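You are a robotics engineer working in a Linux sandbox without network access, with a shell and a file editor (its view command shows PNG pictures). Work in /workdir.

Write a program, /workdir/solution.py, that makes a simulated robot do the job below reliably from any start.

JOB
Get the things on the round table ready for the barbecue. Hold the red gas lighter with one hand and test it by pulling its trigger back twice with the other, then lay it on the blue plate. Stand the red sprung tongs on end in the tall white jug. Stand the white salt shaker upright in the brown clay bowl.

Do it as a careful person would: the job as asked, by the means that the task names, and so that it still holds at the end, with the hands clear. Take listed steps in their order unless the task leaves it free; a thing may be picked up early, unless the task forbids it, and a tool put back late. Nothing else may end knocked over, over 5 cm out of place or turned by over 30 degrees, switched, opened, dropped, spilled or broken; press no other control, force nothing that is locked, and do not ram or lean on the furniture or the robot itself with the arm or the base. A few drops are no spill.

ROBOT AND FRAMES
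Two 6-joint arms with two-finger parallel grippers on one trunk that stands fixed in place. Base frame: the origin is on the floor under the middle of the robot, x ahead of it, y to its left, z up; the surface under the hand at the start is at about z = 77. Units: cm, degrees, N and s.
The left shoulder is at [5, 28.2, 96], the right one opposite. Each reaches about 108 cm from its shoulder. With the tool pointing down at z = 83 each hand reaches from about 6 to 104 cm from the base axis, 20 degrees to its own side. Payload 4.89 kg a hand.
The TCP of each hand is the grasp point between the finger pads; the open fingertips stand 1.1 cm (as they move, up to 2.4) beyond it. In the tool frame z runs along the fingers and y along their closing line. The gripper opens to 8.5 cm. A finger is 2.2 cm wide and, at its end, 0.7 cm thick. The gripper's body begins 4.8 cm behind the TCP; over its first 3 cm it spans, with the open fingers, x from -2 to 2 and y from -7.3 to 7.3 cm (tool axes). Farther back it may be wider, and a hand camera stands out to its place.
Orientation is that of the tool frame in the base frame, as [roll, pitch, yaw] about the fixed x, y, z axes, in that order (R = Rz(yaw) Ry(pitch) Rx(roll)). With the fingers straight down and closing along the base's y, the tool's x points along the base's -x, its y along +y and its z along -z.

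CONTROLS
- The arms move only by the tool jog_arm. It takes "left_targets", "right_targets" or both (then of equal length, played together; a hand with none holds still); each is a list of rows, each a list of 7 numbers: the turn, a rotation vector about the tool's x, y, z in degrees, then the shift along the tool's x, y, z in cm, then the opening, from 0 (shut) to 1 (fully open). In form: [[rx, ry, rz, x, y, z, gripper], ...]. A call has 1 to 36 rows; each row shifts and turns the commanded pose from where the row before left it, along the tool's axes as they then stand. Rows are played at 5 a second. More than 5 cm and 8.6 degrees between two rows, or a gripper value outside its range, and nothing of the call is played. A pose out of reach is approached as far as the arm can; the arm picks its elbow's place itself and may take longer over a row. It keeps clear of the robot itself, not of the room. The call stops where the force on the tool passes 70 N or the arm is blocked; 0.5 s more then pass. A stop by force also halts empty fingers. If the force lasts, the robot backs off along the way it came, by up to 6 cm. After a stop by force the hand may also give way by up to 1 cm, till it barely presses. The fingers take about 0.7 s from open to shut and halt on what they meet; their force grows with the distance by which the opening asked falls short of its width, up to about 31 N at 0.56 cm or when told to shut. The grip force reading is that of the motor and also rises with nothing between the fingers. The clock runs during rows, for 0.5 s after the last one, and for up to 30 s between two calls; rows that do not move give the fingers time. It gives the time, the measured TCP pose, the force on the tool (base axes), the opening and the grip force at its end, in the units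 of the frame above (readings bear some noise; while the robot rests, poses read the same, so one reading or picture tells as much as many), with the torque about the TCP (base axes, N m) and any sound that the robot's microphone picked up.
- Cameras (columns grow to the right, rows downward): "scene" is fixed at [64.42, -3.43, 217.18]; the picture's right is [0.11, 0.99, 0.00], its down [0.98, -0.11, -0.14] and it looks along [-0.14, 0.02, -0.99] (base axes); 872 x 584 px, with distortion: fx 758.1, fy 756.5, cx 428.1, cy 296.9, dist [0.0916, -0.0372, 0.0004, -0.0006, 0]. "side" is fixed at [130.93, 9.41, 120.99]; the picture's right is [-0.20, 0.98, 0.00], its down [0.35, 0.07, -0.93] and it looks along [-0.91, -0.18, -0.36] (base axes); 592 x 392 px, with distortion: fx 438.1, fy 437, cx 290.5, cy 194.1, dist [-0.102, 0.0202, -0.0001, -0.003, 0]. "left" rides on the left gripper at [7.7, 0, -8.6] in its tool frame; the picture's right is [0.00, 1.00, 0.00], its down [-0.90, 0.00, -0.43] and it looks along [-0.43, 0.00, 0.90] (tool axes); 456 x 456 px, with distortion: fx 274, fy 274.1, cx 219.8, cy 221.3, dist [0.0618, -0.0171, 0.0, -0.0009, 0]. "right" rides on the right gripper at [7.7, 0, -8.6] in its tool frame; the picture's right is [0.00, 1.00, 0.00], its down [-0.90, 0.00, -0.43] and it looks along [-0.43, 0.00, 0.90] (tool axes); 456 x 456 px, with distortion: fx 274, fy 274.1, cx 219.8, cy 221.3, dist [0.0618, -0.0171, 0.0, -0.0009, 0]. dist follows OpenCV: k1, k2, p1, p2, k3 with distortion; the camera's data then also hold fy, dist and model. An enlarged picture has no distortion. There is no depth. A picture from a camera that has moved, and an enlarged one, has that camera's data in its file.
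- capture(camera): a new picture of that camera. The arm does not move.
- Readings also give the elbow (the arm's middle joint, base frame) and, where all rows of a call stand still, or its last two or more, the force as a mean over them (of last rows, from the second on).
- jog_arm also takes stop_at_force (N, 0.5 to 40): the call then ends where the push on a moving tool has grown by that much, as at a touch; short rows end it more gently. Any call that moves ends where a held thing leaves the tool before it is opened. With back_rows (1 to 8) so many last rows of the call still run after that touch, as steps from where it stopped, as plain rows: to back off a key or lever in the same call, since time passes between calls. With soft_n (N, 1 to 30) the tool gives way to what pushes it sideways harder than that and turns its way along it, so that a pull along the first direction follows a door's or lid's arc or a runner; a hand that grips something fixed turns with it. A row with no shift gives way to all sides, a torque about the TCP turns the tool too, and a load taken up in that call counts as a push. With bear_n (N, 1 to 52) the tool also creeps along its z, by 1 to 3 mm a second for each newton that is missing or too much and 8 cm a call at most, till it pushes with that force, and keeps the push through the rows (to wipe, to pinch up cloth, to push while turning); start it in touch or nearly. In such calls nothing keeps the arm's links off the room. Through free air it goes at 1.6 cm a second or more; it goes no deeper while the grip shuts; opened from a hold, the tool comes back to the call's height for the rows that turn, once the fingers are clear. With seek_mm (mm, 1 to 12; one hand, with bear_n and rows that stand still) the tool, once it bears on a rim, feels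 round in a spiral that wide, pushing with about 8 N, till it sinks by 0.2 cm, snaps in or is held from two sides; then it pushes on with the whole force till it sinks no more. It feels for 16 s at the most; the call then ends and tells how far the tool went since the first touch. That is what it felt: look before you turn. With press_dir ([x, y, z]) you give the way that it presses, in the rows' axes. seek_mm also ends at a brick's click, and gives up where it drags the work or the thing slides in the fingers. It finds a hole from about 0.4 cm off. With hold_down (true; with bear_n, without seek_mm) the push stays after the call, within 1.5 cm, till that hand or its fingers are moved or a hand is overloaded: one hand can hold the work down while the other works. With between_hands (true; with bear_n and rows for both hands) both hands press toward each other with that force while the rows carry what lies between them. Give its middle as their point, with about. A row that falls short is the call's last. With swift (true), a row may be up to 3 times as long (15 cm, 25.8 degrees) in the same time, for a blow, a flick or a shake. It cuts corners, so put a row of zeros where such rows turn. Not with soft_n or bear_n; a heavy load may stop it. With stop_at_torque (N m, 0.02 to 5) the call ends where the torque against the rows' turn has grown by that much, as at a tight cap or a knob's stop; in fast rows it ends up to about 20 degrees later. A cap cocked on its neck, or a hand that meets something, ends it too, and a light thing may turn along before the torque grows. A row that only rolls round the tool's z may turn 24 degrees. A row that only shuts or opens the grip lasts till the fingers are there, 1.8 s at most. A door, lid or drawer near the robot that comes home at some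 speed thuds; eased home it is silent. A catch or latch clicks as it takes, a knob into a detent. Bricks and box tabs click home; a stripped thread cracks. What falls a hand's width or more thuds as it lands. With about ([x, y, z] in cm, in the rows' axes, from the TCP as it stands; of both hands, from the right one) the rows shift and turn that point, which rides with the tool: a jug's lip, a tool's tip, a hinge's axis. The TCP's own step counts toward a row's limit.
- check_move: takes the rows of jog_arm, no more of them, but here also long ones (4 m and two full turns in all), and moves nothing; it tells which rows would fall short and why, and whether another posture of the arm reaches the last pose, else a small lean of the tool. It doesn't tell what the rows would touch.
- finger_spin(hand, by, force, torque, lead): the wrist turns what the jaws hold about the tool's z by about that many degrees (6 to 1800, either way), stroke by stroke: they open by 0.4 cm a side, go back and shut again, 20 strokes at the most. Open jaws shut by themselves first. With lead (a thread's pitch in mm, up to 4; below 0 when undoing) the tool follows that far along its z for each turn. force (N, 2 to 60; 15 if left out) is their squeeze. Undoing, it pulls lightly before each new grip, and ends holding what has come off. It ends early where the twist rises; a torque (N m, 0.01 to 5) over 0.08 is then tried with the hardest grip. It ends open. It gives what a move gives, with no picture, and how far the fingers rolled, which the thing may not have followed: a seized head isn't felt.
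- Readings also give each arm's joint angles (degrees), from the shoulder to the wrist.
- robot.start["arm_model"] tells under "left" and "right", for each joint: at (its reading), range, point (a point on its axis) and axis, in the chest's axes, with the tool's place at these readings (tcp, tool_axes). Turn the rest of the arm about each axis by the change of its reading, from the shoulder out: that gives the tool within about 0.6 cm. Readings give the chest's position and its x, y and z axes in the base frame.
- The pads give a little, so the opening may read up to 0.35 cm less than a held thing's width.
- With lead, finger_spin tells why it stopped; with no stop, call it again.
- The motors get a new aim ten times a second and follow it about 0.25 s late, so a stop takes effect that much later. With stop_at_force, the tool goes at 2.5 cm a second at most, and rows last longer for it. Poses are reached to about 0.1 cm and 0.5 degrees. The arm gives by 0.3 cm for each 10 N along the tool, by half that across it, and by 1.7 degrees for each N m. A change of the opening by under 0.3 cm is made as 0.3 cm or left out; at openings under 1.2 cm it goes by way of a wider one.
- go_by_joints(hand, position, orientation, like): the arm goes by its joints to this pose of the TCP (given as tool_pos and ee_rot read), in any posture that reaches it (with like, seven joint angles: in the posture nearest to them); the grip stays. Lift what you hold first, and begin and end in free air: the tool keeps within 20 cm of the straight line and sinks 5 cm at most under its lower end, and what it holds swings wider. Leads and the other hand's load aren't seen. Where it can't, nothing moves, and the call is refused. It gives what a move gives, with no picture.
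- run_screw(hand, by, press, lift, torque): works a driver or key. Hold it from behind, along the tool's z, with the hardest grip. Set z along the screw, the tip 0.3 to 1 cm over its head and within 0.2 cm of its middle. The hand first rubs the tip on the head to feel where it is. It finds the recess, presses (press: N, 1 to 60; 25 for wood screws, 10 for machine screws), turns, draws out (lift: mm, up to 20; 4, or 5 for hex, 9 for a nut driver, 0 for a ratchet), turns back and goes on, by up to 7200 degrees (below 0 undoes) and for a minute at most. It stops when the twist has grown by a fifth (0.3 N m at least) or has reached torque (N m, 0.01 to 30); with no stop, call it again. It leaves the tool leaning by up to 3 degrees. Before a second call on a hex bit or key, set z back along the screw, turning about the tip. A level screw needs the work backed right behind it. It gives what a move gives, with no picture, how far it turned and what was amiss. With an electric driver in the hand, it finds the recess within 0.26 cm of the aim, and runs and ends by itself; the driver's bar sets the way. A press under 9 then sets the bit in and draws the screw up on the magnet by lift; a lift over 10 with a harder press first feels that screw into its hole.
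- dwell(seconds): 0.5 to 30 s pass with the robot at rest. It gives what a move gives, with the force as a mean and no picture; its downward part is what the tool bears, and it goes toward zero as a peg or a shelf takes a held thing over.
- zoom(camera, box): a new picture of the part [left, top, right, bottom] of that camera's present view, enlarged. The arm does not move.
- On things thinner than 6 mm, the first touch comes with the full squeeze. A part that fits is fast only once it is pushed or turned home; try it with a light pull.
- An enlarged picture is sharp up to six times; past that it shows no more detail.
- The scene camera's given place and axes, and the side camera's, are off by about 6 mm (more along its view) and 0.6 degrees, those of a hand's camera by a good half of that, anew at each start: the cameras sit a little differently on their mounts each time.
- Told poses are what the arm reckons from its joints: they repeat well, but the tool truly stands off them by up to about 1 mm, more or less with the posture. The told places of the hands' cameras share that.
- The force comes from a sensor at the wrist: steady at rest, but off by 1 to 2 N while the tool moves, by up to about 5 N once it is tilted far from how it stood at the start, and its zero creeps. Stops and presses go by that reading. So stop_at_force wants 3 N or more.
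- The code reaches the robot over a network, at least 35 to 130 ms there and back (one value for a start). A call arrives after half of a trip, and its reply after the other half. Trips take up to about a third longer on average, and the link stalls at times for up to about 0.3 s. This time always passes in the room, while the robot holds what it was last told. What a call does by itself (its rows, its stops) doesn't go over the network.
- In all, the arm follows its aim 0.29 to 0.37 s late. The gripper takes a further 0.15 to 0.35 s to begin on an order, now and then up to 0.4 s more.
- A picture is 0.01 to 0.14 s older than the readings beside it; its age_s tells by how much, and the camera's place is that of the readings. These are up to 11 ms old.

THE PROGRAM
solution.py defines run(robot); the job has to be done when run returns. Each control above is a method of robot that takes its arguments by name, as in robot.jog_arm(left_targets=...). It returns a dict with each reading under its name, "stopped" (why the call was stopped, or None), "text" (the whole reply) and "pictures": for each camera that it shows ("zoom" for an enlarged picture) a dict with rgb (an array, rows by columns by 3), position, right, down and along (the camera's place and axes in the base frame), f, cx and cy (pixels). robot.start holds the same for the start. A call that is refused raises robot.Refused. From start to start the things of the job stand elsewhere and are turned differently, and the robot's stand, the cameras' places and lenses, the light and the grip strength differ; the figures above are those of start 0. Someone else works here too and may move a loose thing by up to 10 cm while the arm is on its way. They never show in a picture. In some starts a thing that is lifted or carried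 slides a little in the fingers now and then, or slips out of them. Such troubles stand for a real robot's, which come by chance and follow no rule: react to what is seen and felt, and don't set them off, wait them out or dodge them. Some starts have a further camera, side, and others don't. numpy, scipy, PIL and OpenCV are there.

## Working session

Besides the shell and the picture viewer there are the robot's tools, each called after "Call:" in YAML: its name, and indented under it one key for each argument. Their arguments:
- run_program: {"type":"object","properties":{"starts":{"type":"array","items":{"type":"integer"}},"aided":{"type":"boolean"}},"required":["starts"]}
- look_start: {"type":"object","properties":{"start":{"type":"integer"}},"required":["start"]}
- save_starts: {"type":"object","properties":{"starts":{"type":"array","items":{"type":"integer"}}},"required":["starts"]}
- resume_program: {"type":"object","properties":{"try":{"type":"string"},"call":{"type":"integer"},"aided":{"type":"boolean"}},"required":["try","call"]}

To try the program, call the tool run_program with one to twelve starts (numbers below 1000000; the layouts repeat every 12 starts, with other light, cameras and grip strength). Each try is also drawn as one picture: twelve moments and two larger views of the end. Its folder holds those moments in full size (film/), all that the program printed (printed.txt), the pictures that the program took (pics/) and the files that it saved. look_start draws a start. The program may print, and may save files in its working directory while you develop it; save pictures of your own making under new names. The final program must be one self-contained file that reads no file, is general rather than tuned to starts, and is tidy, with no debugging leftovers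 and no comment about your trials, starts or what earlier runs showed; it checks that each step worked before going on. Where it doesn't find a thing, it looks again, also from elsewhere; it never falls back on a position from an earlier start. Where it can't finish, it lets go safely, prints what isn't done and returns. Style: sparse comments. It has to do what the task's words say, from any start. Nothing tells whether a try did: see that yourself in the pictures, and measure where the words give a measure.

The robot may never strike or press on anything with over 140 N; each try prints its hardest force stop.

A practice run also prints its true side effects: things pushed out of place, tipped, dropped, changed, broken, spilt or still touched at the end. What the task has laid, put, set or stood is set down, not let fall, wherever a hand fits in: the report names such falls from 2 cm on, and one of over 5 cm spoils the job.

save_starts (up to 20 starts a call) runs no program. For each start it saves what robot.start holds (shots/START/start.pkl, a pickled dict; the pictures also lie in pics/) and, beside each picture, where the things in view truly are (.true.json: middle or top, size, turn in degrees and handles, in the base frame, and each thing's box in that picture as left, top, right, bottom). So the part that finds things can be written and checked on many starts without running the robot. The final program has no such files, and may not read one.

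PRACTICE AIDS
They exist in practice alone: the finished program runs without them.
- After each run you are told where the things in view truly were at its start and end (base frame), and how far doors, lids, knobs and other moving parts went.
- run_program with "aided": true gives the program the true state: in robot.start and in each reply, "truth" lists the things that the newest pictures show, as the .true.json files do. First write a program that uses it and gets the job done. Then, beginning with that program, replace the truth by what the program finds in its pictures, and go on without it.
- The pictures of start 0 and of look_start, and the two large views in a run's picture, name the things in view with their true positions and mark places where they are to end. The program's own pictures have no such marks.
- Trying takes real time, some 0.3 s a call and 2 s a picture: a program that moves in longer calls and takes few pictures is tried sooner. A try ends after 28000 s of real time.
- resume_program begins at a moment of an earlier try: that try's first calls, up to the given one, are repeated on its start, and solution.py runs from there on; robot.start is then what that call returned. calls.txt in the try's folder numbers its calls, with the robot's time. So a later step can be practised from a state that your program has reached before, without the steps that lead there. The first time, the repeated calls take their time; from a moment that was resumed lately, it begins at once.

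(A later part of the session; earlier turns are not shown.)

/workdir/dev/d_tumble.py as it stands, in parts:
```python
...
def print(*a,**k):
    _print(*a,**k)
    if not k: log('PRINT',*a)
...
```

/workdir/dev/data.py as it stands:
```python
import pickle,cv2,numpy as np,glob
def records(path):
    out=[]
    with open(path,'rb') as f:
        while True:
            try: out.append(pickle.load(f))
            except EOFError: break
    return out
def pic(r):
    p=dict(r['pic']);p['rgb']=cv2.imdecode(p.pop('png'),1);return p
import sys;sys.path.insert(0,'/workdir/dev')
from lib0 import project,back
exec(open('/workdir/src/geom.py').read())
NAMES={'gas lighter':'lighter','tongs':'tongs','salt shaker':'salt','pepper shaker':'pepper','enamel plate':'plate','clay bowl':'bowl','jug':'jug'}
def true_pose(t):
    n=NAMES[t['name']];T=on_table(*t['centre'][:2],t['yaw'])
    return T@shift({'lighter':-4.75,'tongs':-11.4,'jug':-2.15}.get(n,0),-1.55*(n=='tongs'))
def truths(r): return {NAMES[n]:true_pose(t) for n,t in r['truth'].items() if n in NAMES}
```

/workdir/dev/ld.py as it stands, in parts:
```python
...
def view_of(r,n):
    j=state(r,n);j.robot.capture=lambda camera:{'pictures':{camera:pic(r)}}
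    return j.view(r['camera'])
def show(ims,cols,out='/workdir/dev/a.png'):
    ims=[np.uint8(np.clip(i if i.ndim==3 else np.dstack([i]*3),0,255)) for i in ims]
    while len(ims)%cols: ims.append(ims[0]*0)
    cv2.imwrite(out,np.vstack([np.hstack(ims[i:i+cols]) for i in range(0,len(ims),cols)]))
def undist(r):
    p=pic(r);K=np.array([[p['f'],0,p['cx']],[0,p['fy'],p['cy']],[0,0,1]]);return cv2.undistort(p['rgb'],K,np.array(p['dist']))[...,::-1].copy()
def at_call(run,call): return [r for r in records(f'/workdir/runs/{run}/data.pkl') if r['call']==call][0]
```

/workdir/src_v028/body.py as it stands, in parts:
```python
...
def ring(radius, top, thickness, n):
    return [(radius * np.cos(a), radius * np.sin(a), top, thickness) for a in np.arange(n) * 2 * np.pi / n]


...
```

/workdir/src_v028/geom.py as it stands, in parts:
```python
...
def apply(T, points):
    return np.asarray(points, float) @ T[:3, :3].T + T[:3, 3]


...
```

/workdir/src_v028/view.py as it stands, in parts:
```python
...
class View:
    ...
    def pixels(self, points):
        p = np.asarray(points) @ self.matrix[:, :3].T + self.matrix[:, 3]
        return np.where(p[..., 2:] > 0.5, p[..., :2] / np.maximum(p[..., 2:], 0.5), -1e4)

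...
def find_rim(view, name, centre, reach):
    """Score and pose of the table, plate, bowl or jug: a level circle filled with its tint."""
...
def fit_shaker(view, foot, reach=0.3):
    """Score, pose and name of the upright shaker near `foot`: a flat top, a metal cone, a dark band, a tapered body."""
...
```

Call:
run_program:
  starts: [63,64,65,66,67,68,69,70,71,72,73,74]
  aided: true

```text
start 63: the program ran to its end; ended at 268 s after 128 calls; force stops 0; side effects: none; picture: runs/028_start63/film.png
truly, at the start (base frame, cm): gas lighter middle [51.4, 4.8, 78.1], turned -147.0 degrees; lighter trigger middle [53.7, 6.3, 79.6], slid to -0.0 (shut 0.0, open 0.4); enamel plate middle [80.4, -12.1, 78.1], turned -17.0 degrees; tongs middle [41.7, 8.4, 78.5], turned -131.0 degrees; jug top [47.1, 49.1, 77.4], turned 49.0 degrees; salt shaker middle [101.7, 57.3, 80.8], turned 80.0 degrees; clay bowl middle [85.4, 30.5, 80.1], turned 116.0 degrees; jug middle [48.5, 50.7, 85.0], turned 49.0 degrees; tea sachet middle [69.9, 44.2, 80.1], turned 155.0 degrees; tea sachet middle [71.4, 47.4, 80.1], turned 155.0 degrees; sachet box middle [71.4, 47.4, 79.7], turned 65.0 degrees; tea sachet middle [72.9, 50.5, 80.1], turned 155.0 degrees
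truly, at the end (base frame, cm): gas lighter middle [80.6, -12.7, 79.1], turned -90.0 degrees; lighter trigger middle [80.6, -10.0, 80.6], slid to -0.0 (shut 0.0, open 0.4); enamel plate middle [80.4, -12.1, 78.1], turned -17.0 degrees; tongs middle [47.0, 50.3, 90.8], turned 47.0 degrees; salt shaker middle [85.7, 30.5, 81.3], turned 69.0 degrees; clay bowl middle [85.4, 30.5, 80.1], turned 116.0 degrees; jug middle [48.6, 50.7, 85.0], turned 49.0 degrees
truly, parts that move: lighter trigger slides from 0 (shut) to 4 (open) mm: -0 at the start, -0 to 4 on the way, -0 at the end
All done.

start 64: the program ran to its end; ended at 280 s after 129 calls; force stops 0; side effects: none; picture: runs/028_start64/film.png
truly, at the start (base frame, cm): gas lighter middle [41.6, -5.0, 78.1], turned 25.0 degrees; lighter trigger middle [39.1, -6.1, 79.6], slid to -0.0 (shut 0.0, open 0.4); enamel plate middle [49.4, -24.7, 78.1], turned 56.0 degrees; tongs middle [68.4, -9.6, 78.5], turned -33.0 degrees; jug top [98.9, 2.2, 77.4], turned 47.0 degrees; salt shaker middle [99.1, -49.4, 80.8], turned -107.0 degrees; clay bowl middle [91.7, -28.1, 80.1], turned -110.0 degrees
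truly, at the end (base frame, cm): gas lighter middle [49.2, -25.2, 79.2], turned -89.0 degrees; lighter trigger middle [49.2, -22.4, 80.7], slid to -0.0 (shut 0.0, open 0.4); enamel plate middle [49.4, -24.6, 78.1], turned 56.0 degrees; tongs middle [99.1, 0.2, 90.8], turned -162.0 degrees; jug top [98.9, 2.1, 77.4], turned 48.0 degrees; salt shaker middle [91.5, -27.9, 81.3], turned -96.0 degrees; clay bowl middle [91.7, -28.1, 80.1], turned -110.0 degrees
truly, parts that move: lighter trigger slides from 0 (shut) to 4 (open) mm: -0 at the start, -0 to 4 on the way, -0 at the end
All done.

start 65: the program ran to its end; ended at 267 s after 127 calls; force stops 0; side effects: none; picture: runs/028_start65/film.png
truly, at the start (base frame, cm): gas lighter middle [39.0, -0.3, 78.1], turned -159.0 degrees; lighter trigger middle [41.6, 0.7, 79.6], slid to -0.0 (shut 0.0, open 0.4); enamel plate middle [49.0, -23.0, 78.1], turned 0.0 degrees; tongs middle [55.0, 11.4, 78.5], turned -171.0 degrees; jug top [56.6, 27.5, 77.4], turned 126.0 degrees; salt shaker middle [73.1, 6.0, 80.8], turned 8.0 degrees; clay bowl middle [73.7, -9.4, 80.1], turned -128.0 degrees; jug middle [55.3, 29.2, 85.0], turned 126.0 degrees; tea sachet middle [90.7, 21.8, 80.1], turned 110.0 degrees; tea sachet middle [94.0, 23.0, 80.1], turned 110.0 degrees; sachet box middle [94.0, 23.0, 79.7], turned 20.0 degrees
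truly, at the end (base frame, cm): gas lighter middle [48.8, -23.5, 79.2], turned -101.0 degrees; lighter trigger middle [49.5, -20.8, 80.7], slid to -0.0 (shut 0.0, open 0.4); enamel plate middle [49.0, -22.9, 78.1], turned 0.0 degrees; tongs middle [58.2, 28.0, 90.8], turned -28.0 degrees; salt shaker middle [73.2, -9.5, 81.3], turned -2.0 degrees; clay bowl middle [73.7, -9.4, 80.1], turned -128.0 degrees; jug middle [55.3, 29.2, 85.0], turned 126.0 degrees
truly, parts that move: lighter trigger slides from 0 (shut) to 4 (open) mm: -0 at the start, -0 to 4 on the way, -0 at the end
All done.

start 66: the program ran to its end; ended at 310 s after 145 calls; force stops 0; side effects: none; picture: runs/028_start66/film.png
truly, at the start (base frame, cm): gas lighter middle [48.2, -2.3, 78.1], turned 4.0 degrees; lighter trigger middle [45.5, -2.5, 79.6], slid to -0.0 (shut 0.0, open 0.4); enamel plate middle [51.0, -22.0, 78.1], turned 0.0 degrees; tongs middle [42.5, 20.2, 78.5], turned 95.0 degrees; jug top [55.6, 8.0, 77.4], turned 81.0 degrees; salt shaker middle [106.7, 14.6, 80.8], turned 66.0 degrees; clay bowl middle [76.1, -6.0, 80.1], turned 176.0 degrees; tea sachet middle [85.7, 26.8, 80.1], turned 110.0 degrees; jug middle [55.9, 10.1, 85.0], turned 81.0 degrees; tea sachet middle [89.0, 28.0, 80.1], turned 110.0 degrees; sachet box middle [89.0, 28.0, 79.7], turned 20.0 degrees; tea sachet middle [92.3, 29.2, 80.1], turned 110.0 degrees
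truly, at the end (base frame, cm): gas lighter middle [51.1, -21.6, 79.2], turned 71.0 degrees; lighter trigger middle [50.2, -24.2, 80.7], slid to -0.0 (shut 0.0, open 0.4); enamel plate middle [51.0, -22.0, 78.1], turned 0.0 degrees; tongs middle [54.9, 8.9, 90.8], turned 80.0 degrees; jug top [55.6, 8.0, 77.4], turned 81.0 degrees; salt shaker middle [75.7, -6.0, 81.3], turned -20.0 degrees; clay bowl middle [76.1, -6.0, 80.1], turned 176.0 degrees
truly, parts that move: lighter trigger slides from 0 (shut) to 4 (open) mm: -0 at the start, -0 to 4 on the way, -0 at the end
Setback: lost sight of the lighter on the way there.
All done.

start 67: the program ran to its end; ended at 265 s after 126 calls; force stops 0; side effects: none; picture: runs/028_start67/film.png
truly, at the start (base frame, cm): gas lighter middle [44.0, -0.6, 78.1], turned -7.0 degrees; lighter trigger middle [41.3, -0.2, 79.6], slid to -0.0 (shut 0.0, open 0.4); enamel plate middle [48.4, -27.5, 78.1], turned -20.0 degrees; tongs middle [45.3, 11.7, 78.5], turned -180.0 degrees; jug top [61.8, 23.4, 77.4], turned -19.0 degrees; salt shaker middle [103.6, -11.5, 80.8], turned -140.0 degrees; clay bowl middle [76.2, -14.4, 80.1], turned -24.0 degrees; jug middle [63.8, 22.7, 85.0], turned -19.0 degrees; tea sachet middle [90.7, 16.8, 80.1], turned 110.0 degrees; tea sachet middle [94.0, 18.0, 80.1], turned 110.0 degrees
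truly, at the end (base frame, cm): gas lighter middle [48.7, -27.2, 79.2], turned 50.0 degrees; lighter trigger middle [47.0, -29.3, 80.7], slid to -0.0 (shut 0.0, open 0.4); enamel plate middle [48.4, -27.5, 78.1], turned -20.0 degrees; tongs middle [60.8, 22.3, 90.8], turned -30.0 degrees; jug top [61.8, 23.5, 77.4], turned -20.0 degrees; salt shaker middle [75.5, -14.5, 81.3], turned -140.0 degrees; clay bowl middle [76.2, -14.4, 80.1], turned -23.0 degrees; jug middle [63.8, 22.7, 85.0], turned -20.0 degrees
truly, parts that move: lighter trigger slides from 0 (shut) to 4 (open) mm: -0 at the start, -0 to 4 on the way, -0 at the end
All done.

start 68: the program ran to its end; ended at 278 s after 140 calls; force stops 0; side effects: none; picture: runs/028_start68/film.png
truly, at the start (base frame, cm): gas lighter middle [47.3, -6.3, 78.1], turned -13.0 degrees; lighter trigger middle [44.6, -5.7, 79.6], slid to -0.0 (shut 0.0, open 0.4); enamel plate middle [52.9, -28.3, 78.1], turned 76.0 degrees; tongs middle [52.5, 23.0, 78.5], turned -81.0 degrees; salt shaker middle [105.3, -5.0, 80.8], turned -136.0 degrees; clay bowl middle [67.8, -4.0, 80.1], turned 0.0 degrees; jug middle [67.4, 20.8, 85.0], turned -26.0 degrees
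truly, at the end (base frame, cm): gas lighter middle [53.2, -28.1, 79.3], turned 60.0 degrees; lighter trigger middle [51.8, -30.5, 80.8], slid to -0.0 (shut 0.0, open 0.4); enamel plate middle [52.9, -28.3, 78.1], turned 76.0 degrees; tongs middle [67.0, 21.5, 90.8], turned 60.0 degrees; salt shaker middle [67.4, -4.3, 81.3], turned -125.0 degrees; clay bowl middle [67.8, -4.0, 80.1], turned 0.0 degrees
truly, parts that move: lighter trigger slides from 0 (shut) to 4 (open) mm: -0 at the start, -0 to 4 on the way, -0 at the end
Setback: lost sight of the tongs on the way there.
All done.

start 69: the program ran to its end; ended at 273 s after 126 calls; force stops 0; side effects: none; picture: runs/028_start69/film.png
truly, at the start (base frame, cm): gas lighter middle [41.8, -7.5, 78.1], turned 68.0 degrees; lighter trigger middle [40.8, -10.1, 79.6], slid to -0.0 (shut 0.0, open 0.4); enamel plate middle [60.4, -21.4, 78.1], turned 99.0 degrees; tongs middle [59.6, 13.3, 78.5], turned -65.0 degrees; jug top [60.2, 35.3, 77.4], turned 81.0 degrees; salt shaker middle [103.4, 4.5, 80.8], turned 174.0 degrees; clay bowl middle [90.2, -0.1, 80.1], turned -66.0 degrees; jug middle [60.5, 37.4, 85.0], turned 81.0 degrees; tea sachet middle [90.7, 21.8, 80.1], turned 110.0 degrees; tea sachet middle [94.0, 23.0, 80.1], turned 110.0 degrees; sachet box middle [94.0, 23.0, 79.7], turned 20.0 degrees; tea sachet middle [97.3, 24.2, 80.1], turned 110.0 degrees
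truly, at the end (base frame, cm): gas lighter middle [60.6, -20.9, 79.2], turned 70.0 degrees; lighter trigger middle [59.5, -23.5, 80.7], slid to -0.0 (shut 0.0, open 0.4); enamel plate middle [60.4, -21.4, 78.1], turned 98.0 degrees; tongs middle [62.2, 35.5, 90.8], turned -49.0 degrees; jug top [60.3, 35.3, 77.4], turned 81.0 degrees; salt shaker middle [90.5, 0.5, 81.3], turned 175.0 degrees; clay bowl middle [90.2, -0.1, 80.1], turned -66.0 degrees; jug middle [60.6, 37.4, 85.0], turned 81.0 degrees
truly, parts that move: lighter trigger slides from 0 (shut) to 4 (open) mm: -0 at the start, -0 to 4 on the way, -0 at the end
All done.

start 70: the program ran to its end; ended at 319 s after 153 calls; force stops 0; side effects: none; picture: runs/028_start70/film.png
truly, at the start (base frame, cm): gas lighter middle [44.7, 1.7, 78.1], turned -152.0 degrees; lighter trigger middle [47.1, 2.9, 79.6], slid to -0.0 (shut 0.0, open 0.4); enamel plate middle [51.1, -25.3, 78.1], turned -137.0 degrees; tongs middle [63.8, 16.3, 78.5], turned -166.0 degrees; salt shaker middle [110.8, -57.0, 80.8], turned -79.0 degrees; clay bowl middle [85.0, -27.3, 80.1], turned -53.0 degrees; jug middle [95.1, 11.3, 85.0], turned 78.0 degrees
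truly, at the end (base frame, cm): gas lighter middle [50.8, -25.7, 79.2], turned -100.0 degrees; lighter trigger middle [51.3, -23.1, 80.7], slid to -0.0 (shut 0.0, open 0.4); enamel plate middle [51.0, -25.2, 78.1], turned -137.0 degrees; tongs middle [93.4, 7.7, 90.8], turned -32.0 degrees; salt shaker middle [85.0, -27.3, 81.3], turned -58.0 degrees; clay bowl middle [85.0, -27.3, 80.1], turned -53.0 degrees
truly, parts that move: lighter trigger slides from 0 (shut) to 4 (open) mm: -0 at the start, -0 to 4 on the way, -0 at the end
Setback: lost sight of the tongs on the way there.
Setback: lost sight of the salt on the way there.
All done.

start 71: the program ran to its end; ended at 278 s after 129 calls; force stops 0; side effects: none; picture: runs/028_start71/film.png
truly, at the start (base frame, cm): gas lighter middle [50.3, 1.8, 78.1], turned -53.0 degrees; lighter trigger middle [48.6, 4.0, 79.6], slid to -0.0 (shut 0.0, open 0.4); enamel plate middle [58.6, -26.7, 78.1], turned 11.0 degrees; tongs middle [39.9, 14.6, 78.5], turned -90.0 degrees; salt shaker middle [99.3, -4.4, 80.8], turned 91.0 degrees; clay bowl middle [76.5, -1.1, 80.1], turned 37.0 degrees; jug middle [67.7, 30.3, 85.0], turned -62.0 degrees; tea sachet middle [85.7, 16.8, 80.1], turned 110.0 degrees; tea sachet middle [89.0, 18.0, 80.1], turned 110.0 degrees; sachet box middle [89.0, 18.0, 79.7], turned 20.0 degrees; tea sachet middle [92.3, 19.2, 80.1], turned 110.0 degrees
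truly, at the end (base frame, cm): gas lighter middle [58.2, -27.2, 79.3], turned -109.0 degrees; lighter trigger middle [59.1, -24.6, 80.7], slid to -0.0 (shut 0.0, open 0.4); enamel plate middle [58.6, -26.6, 78.1], turned 11.0 degrees; tongs middle [66.9, 35.3, 90.7], turned -66.0 degrees; salt shaker middle [76.4, -0.9, 81.3], turned 99.0 degrees; clay bowl middle [76.5, -1.1, 80.1], turned 37.0 degrees; jug middle [67.7, 30.3, 85.0], turned -62.0 degrees
truly, parts that move: lighter trigger slides from 0 (shut) to 4 (open) mm: -0 at the start, -0 to 4 on the way, -0 at the end
All done.

start 72: the program ran to its end; ended at 278 s after 127 calls; force stops 0; side effects: none; picture: runs/028_start72/film.png
truly, at the start (base frame, cm): gas lighter middle [34.1, -5.0, 78.1], turned 173.0 degrees; lighter trigger middle [36.8, -5.4, 79.6], slid to -0.0 (shut 0.0, open 0.4); enamel plate middle [52.6, -29.0, 78.1], turned -167.0 degrees; tongs middle [38.1, 11.2, 78.5], turned -146.0 degrees; jug top [53.3, 29.8, 77.4], turned 159.0 degrees; salt shaker middle [81.8, -14.0, 80.8], turned -100.0 degrees; clay bowl middle [62.8, 6.6, 80.1], turned 69.0 degrees; jug middle [51.3, 30.6, 85.0], turned 159.0 degrees; tea sachet middle [85.7, 21.8, 80.1], turned 110.0 degrees; tea sachet middle [89.0, 23.0, 80.1], turned 110.0 degrees; sachet box middle [89.0, 23.0, 79.7], turned 20.0 degrees; tea sachet middle [92.3, 24.2, 80.1], turned 110.0 degrees
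truly, at the end (base frame, cm): gas lighter middle [52.8, -28.8, 79.2], turned 58.0 degrees; lighter trigger middle [51.3, -31.0, 80.8], slid to -0.0 (shut 0.0, open 0.4); enamel plate middle [52.6, -29.0, 78.1], turned -167.0 degrees; tongs middle [53.8, 28.0, 90.8], turned -102.0 degrees; jug top [53.3, 29.7, 77.4], turned 159.0 degrees; salt shaker middle [62.6, 6.7, 81.3], turned -80.0 degrees; clay bowl middle [62.8, 6.6, 80.1], turned 69.0 degrees; jug middle [51.3, 30.5, 85.0], turned 159.0 degrees
truly, parts that move: lighter trigger slides from 0 (shut) to 4 (open) mm: -0 at the start, -0 to 4 on the way, -0 at the end
All done.

start 73: the program ran to its end; ended at 288 s after 145 calls; force stops 0; side effects: none; picture: runs/028_start73/film.png
truly, at the start (base frame, cm): gas lighter middle [44.0, 1.3, 78.1], turned -19.0 degrees; lighter trigger middle [41.4, 2.2, 79.6], slid to -0.0 (shut 0.0, open 0.4); enamel plate middle [49.4, -24.8, 78.1], turned -65.0 degrees; tongs middle [68.5, 10.2, 78.5], turned 167.0 degrees; salt shaker middle [96.1, -14.3, 80.8], turned 133.0 degrees; clay bowl middle [81.1, -6.6, 80.1], turned 80.0 degrees; jug middle [55.4, 45.0, 85.0], turned -100.0 degrees; tea sachet middle [85.7, 21.8, 80.1], turned 110.0 degrees; tea sachet middle [89.0, 23.0, 80.1], turned 110.0 degrees; sachet box middle [89.0, 23.0, 79.7], turned 20.0 degrees; tea sachet middle [92.3, 24.2, 80.1], turned 110.0 degrees
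truly, at the end (base frame, cm): gas lighter middle [49.8, -24.6, 79.2], turned 49.0 degrees; lighter trigger middle [47.9, -26.6, 80.7], slid to -0.0 (shut 0.0, open 0.4); enamel plate middle [49.4, -24.8, 78.1], turned -65.0 degrees; tongs middle [56.3, 45.8, 90.8], turned -8.0 degrees; salt shaker middle [81.0, -6.4, 81.3], turned 138.0 degrees; clay bowl middle [81.1, -6.6, 80.1], turned 80.0 degrees; jug middle [55.4, 45.0, 85.0], turned -100.0 degrees
truly, parts that move: lighter trigger slides from 0 (shut) to 4 (open) mm: -0 at the start, -0 to 4 on the way, -0 at the end
Setback: lost sight of the lighter on the way there.
All done.

start 74: the program ran to its end; ended at 277 s after 126 calls; force stops 0; side effects: none; picture: runs/028_start74/film.png
truly, at the start (base frame, cm): gas lighter middle [44.8, -12.5, 78.1], turned 175.0 degrees; lighter trigger middle [47.5, -12.7, 79.6], slid to -0.0 (shut 0.0, open 0.4); enamel plate middle [58.2, -30.8, 78.1], turned -168.0 degrees; tongs middle [69.8, 6.8, 78.5], turned 3.0 degrees; jug top [71.6, 26.7, 77.4], turned -151.0 degrees; salt shaker middle [96.9, 6.1, 80.8], turned -53.0 degrees; clay bowl middle [90.5, -13.3, 80.1], turned -157.0 degrees; jug middle [69.7, 25.7, 85.0], turned -151.0 degrees; tea sachet middle [90.7, 16.8, 80.1], turned 110.0 degrees; tea sachet middle [94.0, 18.0, 80.1], turned 110.0 degrees; sachet box middle [94.0, 18.0, 79.7], turned 20.0 degrees
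truly, at the end (base frame, cm): gas lighter middle [58.4, -30.6, 79.3], turned 59.0 degrees; lighter trigger middle [56.9, -32.9, 80.8], slid to -0.0 (shut 0.0, open 0.4); enamel plate middle [58.2, -30.8, 78.1], turned -168.0 degrees; tongs middle [70.0, 27.9, 90.8], turned 74.0 degrees; jug top [71.6, 26.7, 77.4], turned -151.0 degrees; salt shaker middle [90.6, -13.2, 81.3], turned -64.0 degrees; clay bowl middle [90.5, -13.3, 80.1], turned -157.0 degrees
truly, parts that move: lighter trigger slides from 0 (shut) to 4 (open) mm: -0 at the start, -0 to 4 on the way, -0 at the end
All done.
```

```bash
cd /workdir; for s in 63 64 65 66 67 68 69 70 71 72 73 74; do echo "== $s"; sed 's/np.float64//g; s/array//g' runs/028_start$s/log.txt | grep "MOVED\|SETBACK\|SHORT\|False\|^lower" | cut -c1-150; done
```

```text
== 63
lower ['left'] (np.True_, (0.56), [1.4, -0.1, 2.0]) call 57 t 131.4 cpu 0.0
   ** MOVED gas lighter [80.7, -12.5, 79.7] -90.0 -> [80.6, -12.7, 79.1] -90.0 3 call 59 jog_arm
   ** MOVED tongs [41.7, 8.4, 78.5] -131.0 -> [40.5, 9.4, 78.5] -139.0 0 call 78 jog_arm
lower ['left'] (np.True_, (0.17), [3.6, 2.4, -1.3]) call 87 t 197.6 cpu 0.0
   ** MOVED tongs [46.2, 48.7, 91.0] -23.0 -> [46.7, 50.2, 90.9] 20.0 88 call 89 jog_arm
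   ** MOVED tongs [46.7, 50.2, 90.9] 20.0 -> [47.0, 50.3, 90.8] 24.0 90 call 90 jog_arm
lower ['left'] (np.True_, (0.01), [-0.6, -1.3, 3.5]) call 117 t 251.3 cpu 0.0
== 64
lower ['left'] (np.True_, (0.41), [-0.3, -0.9, 2.4]) call 57 t 126.3 cpu 0.0
   ** MOVED gas lighter [49.1, -25.1, 79.5] -90.0 -> [49.2, -25.2, 79.2] -89.0 1 call 59 jog_arm
   ** MOVED tongs [68.4, -9.6, 78.5] -33.0 -> [67.6, -10.9, 78.5] -40.0 0 call 80 jog_arm
lower ['right'] (np.True_, (0.09), [0.7, 2.3, 1.1]) call 89 t 202.5 cpu 0.0
   ** MOVED tongs [100.0, 2.4, 91.1] 144.0 -> [99.9, 0.3, 90.9] -171.0 87 call 91 jog_arm
   ** MOVED tongs [99.9, 0.3, 90.9] -171.0 -> [98.9, 0.2, 90.9] 9.0 91 call 92 jog_arm
lower ['right'] (np.True_, (0.0), [0.1, 0.7, 1.2]) call 118 t 262.1 cpu 0.0
== 65
lower ['left'] (np.True_, (0.46), [-0.1, -0.8, 0.2]) call 57 t 123.8 cpu 0.0
   ** MOVED gas lighter [48.9, -23.5, 79.6] -100.0 -> [48.8, -23.5, 79.2] -101.0 6 call 59 jog_arm
   ** MOVED tongs [55.0, 11.4, 78.5] -171.0 -> [54.7, 13.0, 78.5] -178.0 0 call 78 jog_arm
lower ['left'] (np.True_, (0.28), [-0.9, -1.1, -1.7]) call 87 t 190.2 cpu 0.0
   ** MOVED tongs [56.0, 28.5, 91.0] -101.0 -> [57.9, 28.7, 90.9] -61.0 87 call 89 jog_arm
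   ** MOVED tongs [57.9, 28.7, 90.9] -61.0 -> [58.3, 27.9, 90.9] 118.0 91 call 90 jog_arm
lower ['right'] (np.True_, (0.02), [-0.1, -0.1, 1.5]) call 116 t 251.5 cpu 0.0
== 66
   ** MOVED gas lighter [48.2, -2.3, 78.1] 4.0 -> [43.0, -3.7, 78.1] 5.0 0 call 27 jog_arm
still_there ['right', 'lighter'] (np.False_, 'lighter 5.4 0.9 -0') call 28 t 76.3 cpu 0.1
pick ['lighter'] SETBACK lost sight of the lighter on the way there call 28
lower ['right'] (np.True_, (0.81), [-0.4, -0.9, 0.7]) call 71 t 159.2 cpu 0.0
   ** MOVED gas lighter [51.2, -21.7, 80.0] 70.0 -> [51.1, -21.6, 79.2] 71.0 2 call 73 jog_arm
   ** MOVED tongs [42.5, 20.2, 78.5] 95.0 -> [44.2, 20.3, 78.5] 87.0 0 call 92 jog_arm
lined_up ['left'] False call 96 t 206.1 cpu 1.0
lower ['left'] (np.True_, (0.2), [0.3, 0.4, 0.3]) call 104 t 226.8 cpu 0.0
   ** MOVED tongs [55.0, 7.2, 91.0] -4.0 -> [55.2, 9.2, 90.9] -140.0 92 call 106 jog_arm
   ** MOVED tongs [55.2, 9.2, 90.9] -140.0 -> [54.9, 8.9, 90.8] 80.0 90 call 107 jog_arm
lower ['left'] (np.True_, (0.03), [-0.1, 1.1, 0.9]) call 134 t 290.2 cpu 0.0
== 67
lower ['right'] (np.True_, (0.44), [0.1, 0.9, 0.6]) call 56 t 130.3 cpu 0.0
   ** MOVED gas lighter [48.7, -27.3, 79.5] 50.0 -> [48.7, -27.2, 79.2] 50.0 1 call 58 jog_arm
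   ** MOVED tongs [45.3, 11.7, 78.5] -180.0 -> [45.3, 13.4, 78.5] 172.0 0 call 77 jog_arm
lower ['left'] (np.True_, (0.06), [2.3, -1.5, -0.9]) call 86 t 191.0 cpu 0.0
   ** MOVED tongs [62.3, 23.8, 91.1] 124.0 -> [61.7, 22.1, 90.9] 170.0 86 call 88 jog_arm
   ** MOVED tongs [61.7, 22.1, 90.9] 170.0 -> [61.1, 22.3, 90.9] 170.0 89 call 89 jog_arm
   ** MOVED tongs [61.1, 22.3, 90.9] 170.0 -> [60.8, 22.3, 90.8] -30.0 90 call 90 jog_arm
lower ['right'] (np.True_, (0.01), [-1.6, 0.4, 1.3]) call 115 t 245.7 cpu 0.0
== 68
lower ['right'] (np.True_, (0.61), [3.3, 2.7, -0.6]) call 57 t 127.0 cpu 0.0
   ** MOVED gas lighter [53.1, -28.1, 79.8] 60.0 -> [53.2, -28.1, 79.3] 60.0 2 call 59 jog_arm
   ** MOVED tongs [52.5, 23.0, 78.5] -81.0 -> [52.5, 22.4, 78.5] -81.0 0 call 72 jog_arm
   ** MOVED tongs [52.5, 22.4, 78.5] -81.0 -> [52.8, 20.6, 78.5] -83.0 1 call 73 capture
   ** MOVED tongs [52.8, 20.6, 78.5] -83.0 -> [53.6, 16.4, 78.5] -87.0 0 call 74 jog_arm
still_there ['left', 'tongs'] (np.False_, 'tongs -5.2 -1.6 5') call 75 t 153.7 cpu 0.1
pick ['tongs'] SETBACK lost sight of the tongs on the way there call 75
   ** MOVED tongs [53.6, 16.4, 78.5] -87.0 -> [52.2, 16.2, 78.5] -94.0 0 call 91 jog_arm
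lower ['left'] (np.True_, (0.18), [1.4, -0.8, -1.4]) call 100 t 205.8 cpu 0.0
   ** MOVED tongs [65.4, 23.0, 91.0] -133.0 -> [67.0, 21.0, 90.9] 88.0 92 call 102 jog_arm
   ** MOVED tongs [67.0, 21.0, 90.9] 88.0 -> [67.0, 21.7, 90.9] -92.0 89 call 103 jog_arm
lower ['right'] (np.True_, (0.01), [4.5, 2.9, 0.2]) call 129 t 261.6 cpu 0.0
== 69
lower ['right'] (np.True_, (0.44), [1.3, 1.2, 0.9]) call 56 t 130.8 cpu 0.0
   ** MOVED gas lighter [60.5, -21.0, 79.5] 70.0 -> [60.6, -20.9, 79.2] 70.0 5 call 58 jog_arm
   ** MOVED tongs [59.6, 13.3, 78.5] -65.0 -> [58.4, 12.6, 78.5] -73.0 0 call 78 jog_arm
lower ['right'] (np.True_, (-0.15), [1.3, 1.4, 1.1]) call 87 t 198.4 cpu 0.0
   ** MOVED tongs [59.5, 36.1, 91.0] -113.0 -> [62.0, 36.0, 90.9] -71.0 88 call 89 jog_arm
   ** MOVED tongs [62.0, 36.0, 90.9] -71.0 -> [62.1, 35.7, 90.9] -71.0 89 call 90 jog_arm
lower ['left'] (np.True_, (-0.01), [-1.9, 0.7, -1.3]) call 115 t 253.4 cpu 0.0
== 70
lower ['left'] (np.True_, (0.39), [-0.8, -1.2, 1.6]) call 57 t 127.4 cpu 0.0
   ** MOVED gas lighter [50.8, -25.6, 79.6] -100.0 -> [50.8, -25.7, 79.2] -100.0 2 call 59 jog_arm
   ** MOVED tongs [63.8, 16.3, 78.5] -166.0 -> [58.5, 16.4, 78.5] -170.0 0 call 74 jog_arm
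   ** MOVED tongs [58.5, 16.4, 78.5] -170.0 -> [58.0, 16.4, 78.5] -170.0 0 call 75 capture
still_there ['left', 'tongs'] (np.False_, 'tongs -5.5 0.2 5') call 75 t 157.8 cpu 0.2
pick ['tongs'] SETBACK lost sight of the tongs on the way there call 75
   ** MOVED tongs [58.0, 16.4, 78.5] -170.0 -> [55.4, 16.4, 78.5] -172.0 0 call 76 jog_arm
   ** MOVED tongs [55.4, 16.4, 78.5] -172.0 -> [55.2, 18.0, 78.5] -179.0 0 call 91 jog_arm
lower ['left'] (np.True_, (0.14), [0.7, 0.2, 2.1]) call 100 t 215.8 cpu 0.0
   ** MOVED tongs [95.2, 8.8, 91.0] 118.0 -> [94.2, 7.5, 90.9] 159.0 87 call 102 jog_arm
   ** MOVED tongs [94.2, 7.5, 90.9] 159.0 -> [93.7, 7.6, 90.9] 160.0 89 call 103 jog_arm
   ** MOVED tongs [93.7, 7.6, 90.9] 160.0 -> [93.4, 7.7, 90.8] -32.0 90 call 104 jog_arm
still_there ['right', 'salt'] (np.False_, 'salt 0.0 0.2') call 118 t 247.0 cpu 0.1
pick ['salt'] SETBACK lost sight of the salt on the way there call 118
lower ['right'] (np.True_, (0.02), [-0.5, -1.7, 2.5]) call 142 t 299.4 cpu 0.0
== 71
lower ['left'] (np.True_, (0.51), [2.3, -4.3, 2.1]) call 57 t 132.9 cpu 0.0
   ** MOVED gas lighter [58.3, -27.0, 79.6] -110.0 -> [58.2, -27.2, 79.3] -109.0 3 call 59 jog_arm
   ** MOVED tongs [39.9, 14.6, 78.5] -90.0 -> [38.2, 14.6, 78.5] -97.0 0 call 78 jog_arm
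lower ['left'] (np.True_, (0.44), [-2.7, 0.4, 1.0]) call 87 t 197.2 cpu 0.0
   ** MOVED tongs [66.1, 33.3, 91.0] -111.0 -> [66.9, 35.3, 90.7] -66.0 74 call 89 jog_arm
vessel_stays ['jug'] (False, 'jug 4.5 -9.3 -134') call 95 t 211.8 cpu 0.0
vessel_stays ['jug'] (False, 'jug -0.4 -0.2 -2') call 97 t 214.8 cpu 0.0
   ** MOVED salt shaker [99.3, -4.4, 80.8] 91.0 -> [99.5, -4.6, 80.9] 90.0 0 call 110 jog_arm
lower ['right'] (np.True_, (0.0), [0.0, -0.7, 0.0]) call 118 t 257.8 cpu 0.0
== 72
lower ['right'] (np.True_, (0.62), [2.7, 0.5, 0.9]) call 56 t 128.0 cpu 0.0
   ** MOVED gas lighter [52.6, -28.8, 79.6] 60.0 -> [52.8, -28.8, 79.2] 58.0 5 call 58 jog_arm
   ** MOVED tongs [38.1, 11.2, 78.5] -146.0 -> [37.2, 12.5, 78.5] -153.0 0 call 78 jog_arm
lower ['right'] (np.True_, (-0.06), [2.4, -0.4, 1.1]) call 87 t 196.1 cpu 0.0
   ** MOVED tongs [53.8, 30.6, 91.1] 176.0 -> [53.5, 27.7, 90.9] 38.0 92 call 89 jog_arm
lower ['right'] (np.True_, (0.0), [0.4, -0.4, 1.6]) call 116 t 260.2 cpu 0.0
== 73
   ** MOVED gas lighter [44.0, 1.3, 78.1] -19.0 -> [38.6, 1.0, 78.1] -19.0 0 call 28 jog_arm
   ** MOVED gas lighter [38.6, 1.0, 78.1] -19.0 -> [38.0, 1.0, 78.1] -19.0 0 call 29 capture
still_there ['right', 'lighter'] (np.False_, 'lighter 5.7 2.2 -0') call 29 t 70.7 cpu 0.1
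pick ['lighter'] SETBACK lost sight of the lighter on the way there call 29
lower ['right'] (np.True_, (0.96), [2.2, -0.9, 1.0]) call 72 t 153.6 cpu 0.0
   ** MOVED gas lighter [49.7, -24.6, 79.7] 50.0 -> [49.8, -24.6, 79.2] 49.0 6 call 74 jog_arm
   ** MOVED tongs [68.5, 10.2, 78.5] 167.0 -> [68.8, 11.8, 78.5] 159.0 0 call 93 jog_arm
lined_up ['left'] False call 97 t 199.6 cpu 0.8
lower ['left'] (np.True_, (0.3), [1.8, -0.5, 0.5]) call 105 t 218.5 cpu 0.0
   ** MOVED tongs [56.8, 47.9, 91.1] 145.0 -> [56.7, 46.0, 90.9] -158.0 88 call 107 jog_arm
   ** MOVED tongs [56.7, 46.0, 90.9] -158.0 -> [56.3, 45.8, 90.8] -8.0 90 call 108 jog_arm
lower ['right'] (np.True_, (0.0), [2.4, -0.1, 0.9]) call 134 t 271.1 cpu 0.0
== 74
lower ['right'] (np.True_, (0.35), [-0.7, 0.7, 1.6]) call 56 t 132.2 cpu 0.0
   ** MOVED tongs [69.8, 6.8, 78.5] 3.0 -> [69.9, 5.3, 78.5] -5.0 0 call 77 jog_arm
lower ['left'] (np.True_, (0.23), [-1.2, 0.9, 0.0]) call 86 t 199.6 cpu 0.0
   ** MOVED tongs [71.1, 25.5, 91.0] 20.0 -> [69.7, 27.4, 90.9] 60.0 87 call 88 jog_arm
   ** MOVED tongs [69.7, 27.4, 90.9] 60.0 -> [70.0, 27.9, 90.9] 54.0 90 call 89 jog_arm
lower ['right'] (np.True_, (-0.02), [-0.1, -0.2, 2.6]) call 115 t 257.7 cpu 0.0
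```

View /workdir/runs/028_start70/film.png

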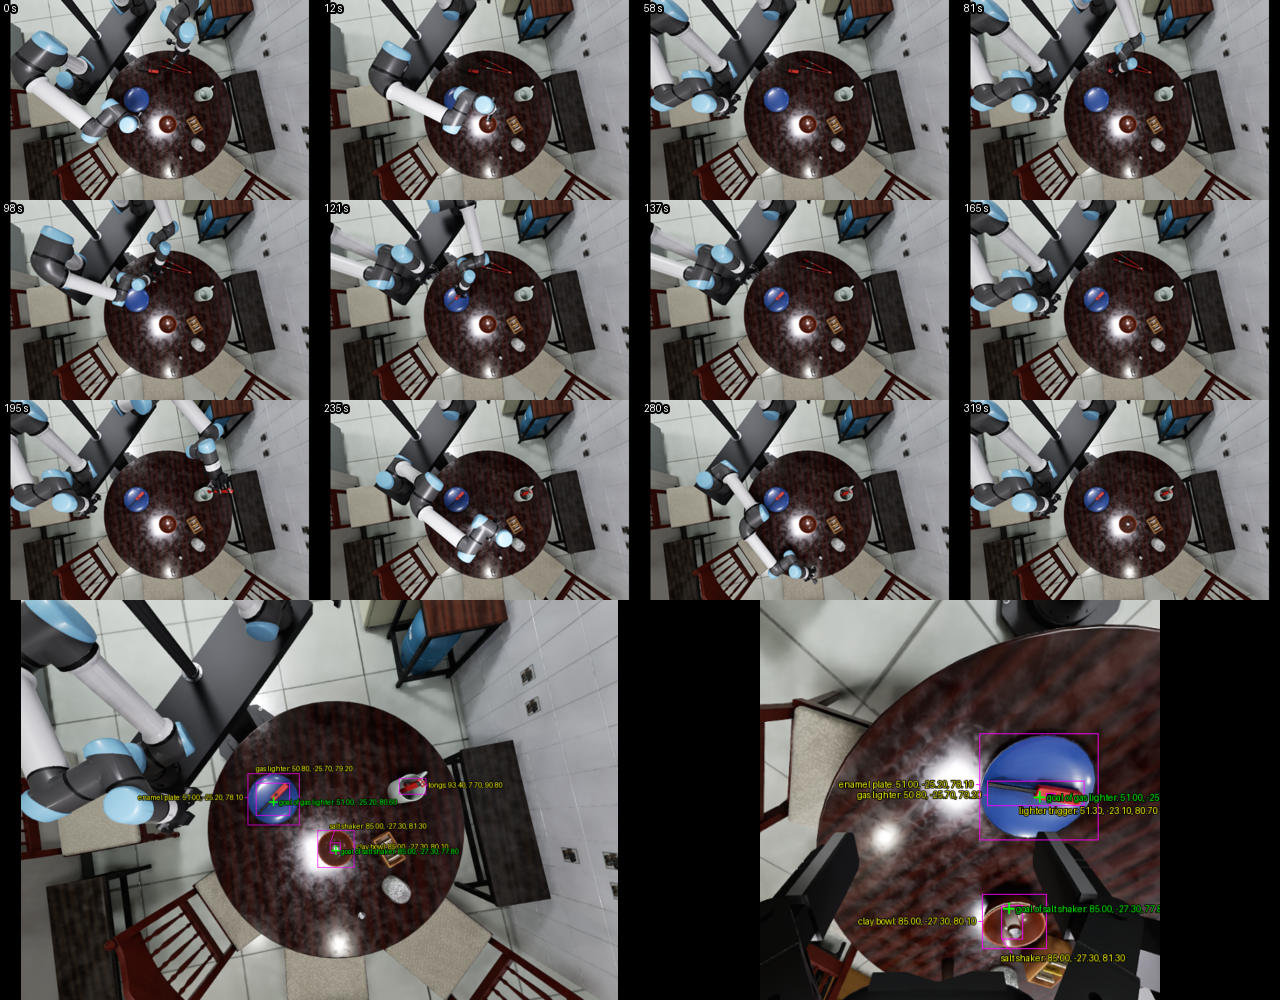

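```bash
cd /workdir; cat > dev/t2.py <<'E'
exec(open('/workdir/dev/ld.py').read())
ims=[]
for c in (93,95,97):
    try: r=at_call('028_start71',c)
    except IndexError: continue
    v=view_of(r,71);m=r['things']['standing tongs'][:3,3]
    sc,T=find_rim(v,'jug',m,13);s2,T2=find_rim(v,'jug',m,2);print(c,round(float(sc),2),T[:3,3],round(float(s2),2),T2[:3,3])
    im=undist(r)
    for P,col in((T,(0,255,0)),(T2,(255,0,0))):
        for p in v.pixels(apply(P,np.array(ring(5.1,16,0,24))[:,:3])): cv2.circle(im,tuple(np.int32(p)),1,col,-1)
    ims.append(im)
for c in (116,118):
    try: r=at_call('028_start70',c)
    except IndexError: continue
    v=view_of(r,70);T=r['things']['salt'];f=fit_shaker(v,T[:3,3],0.9);print(c,f[0],f[1][:3,3],T[:3,3]);ims.append(undist(r))
show(ims,3)
E
python3 dev/t2.py
```

```text
95 0.38 [60.6 23.9 77. ] 0.37 [66.6  32.45 77.  ]
97 0.52 [66.3  32.45 77.  ] 0.52 [66.3  32.45 77.  ]
116 1.0618713 [111.03 -56.96  77.  ] [110.79 -57.14  77.  ]
118 0.698191958279844 [111.03 -56.96  77.  ] [111.03 -56.96  77.  ]
```

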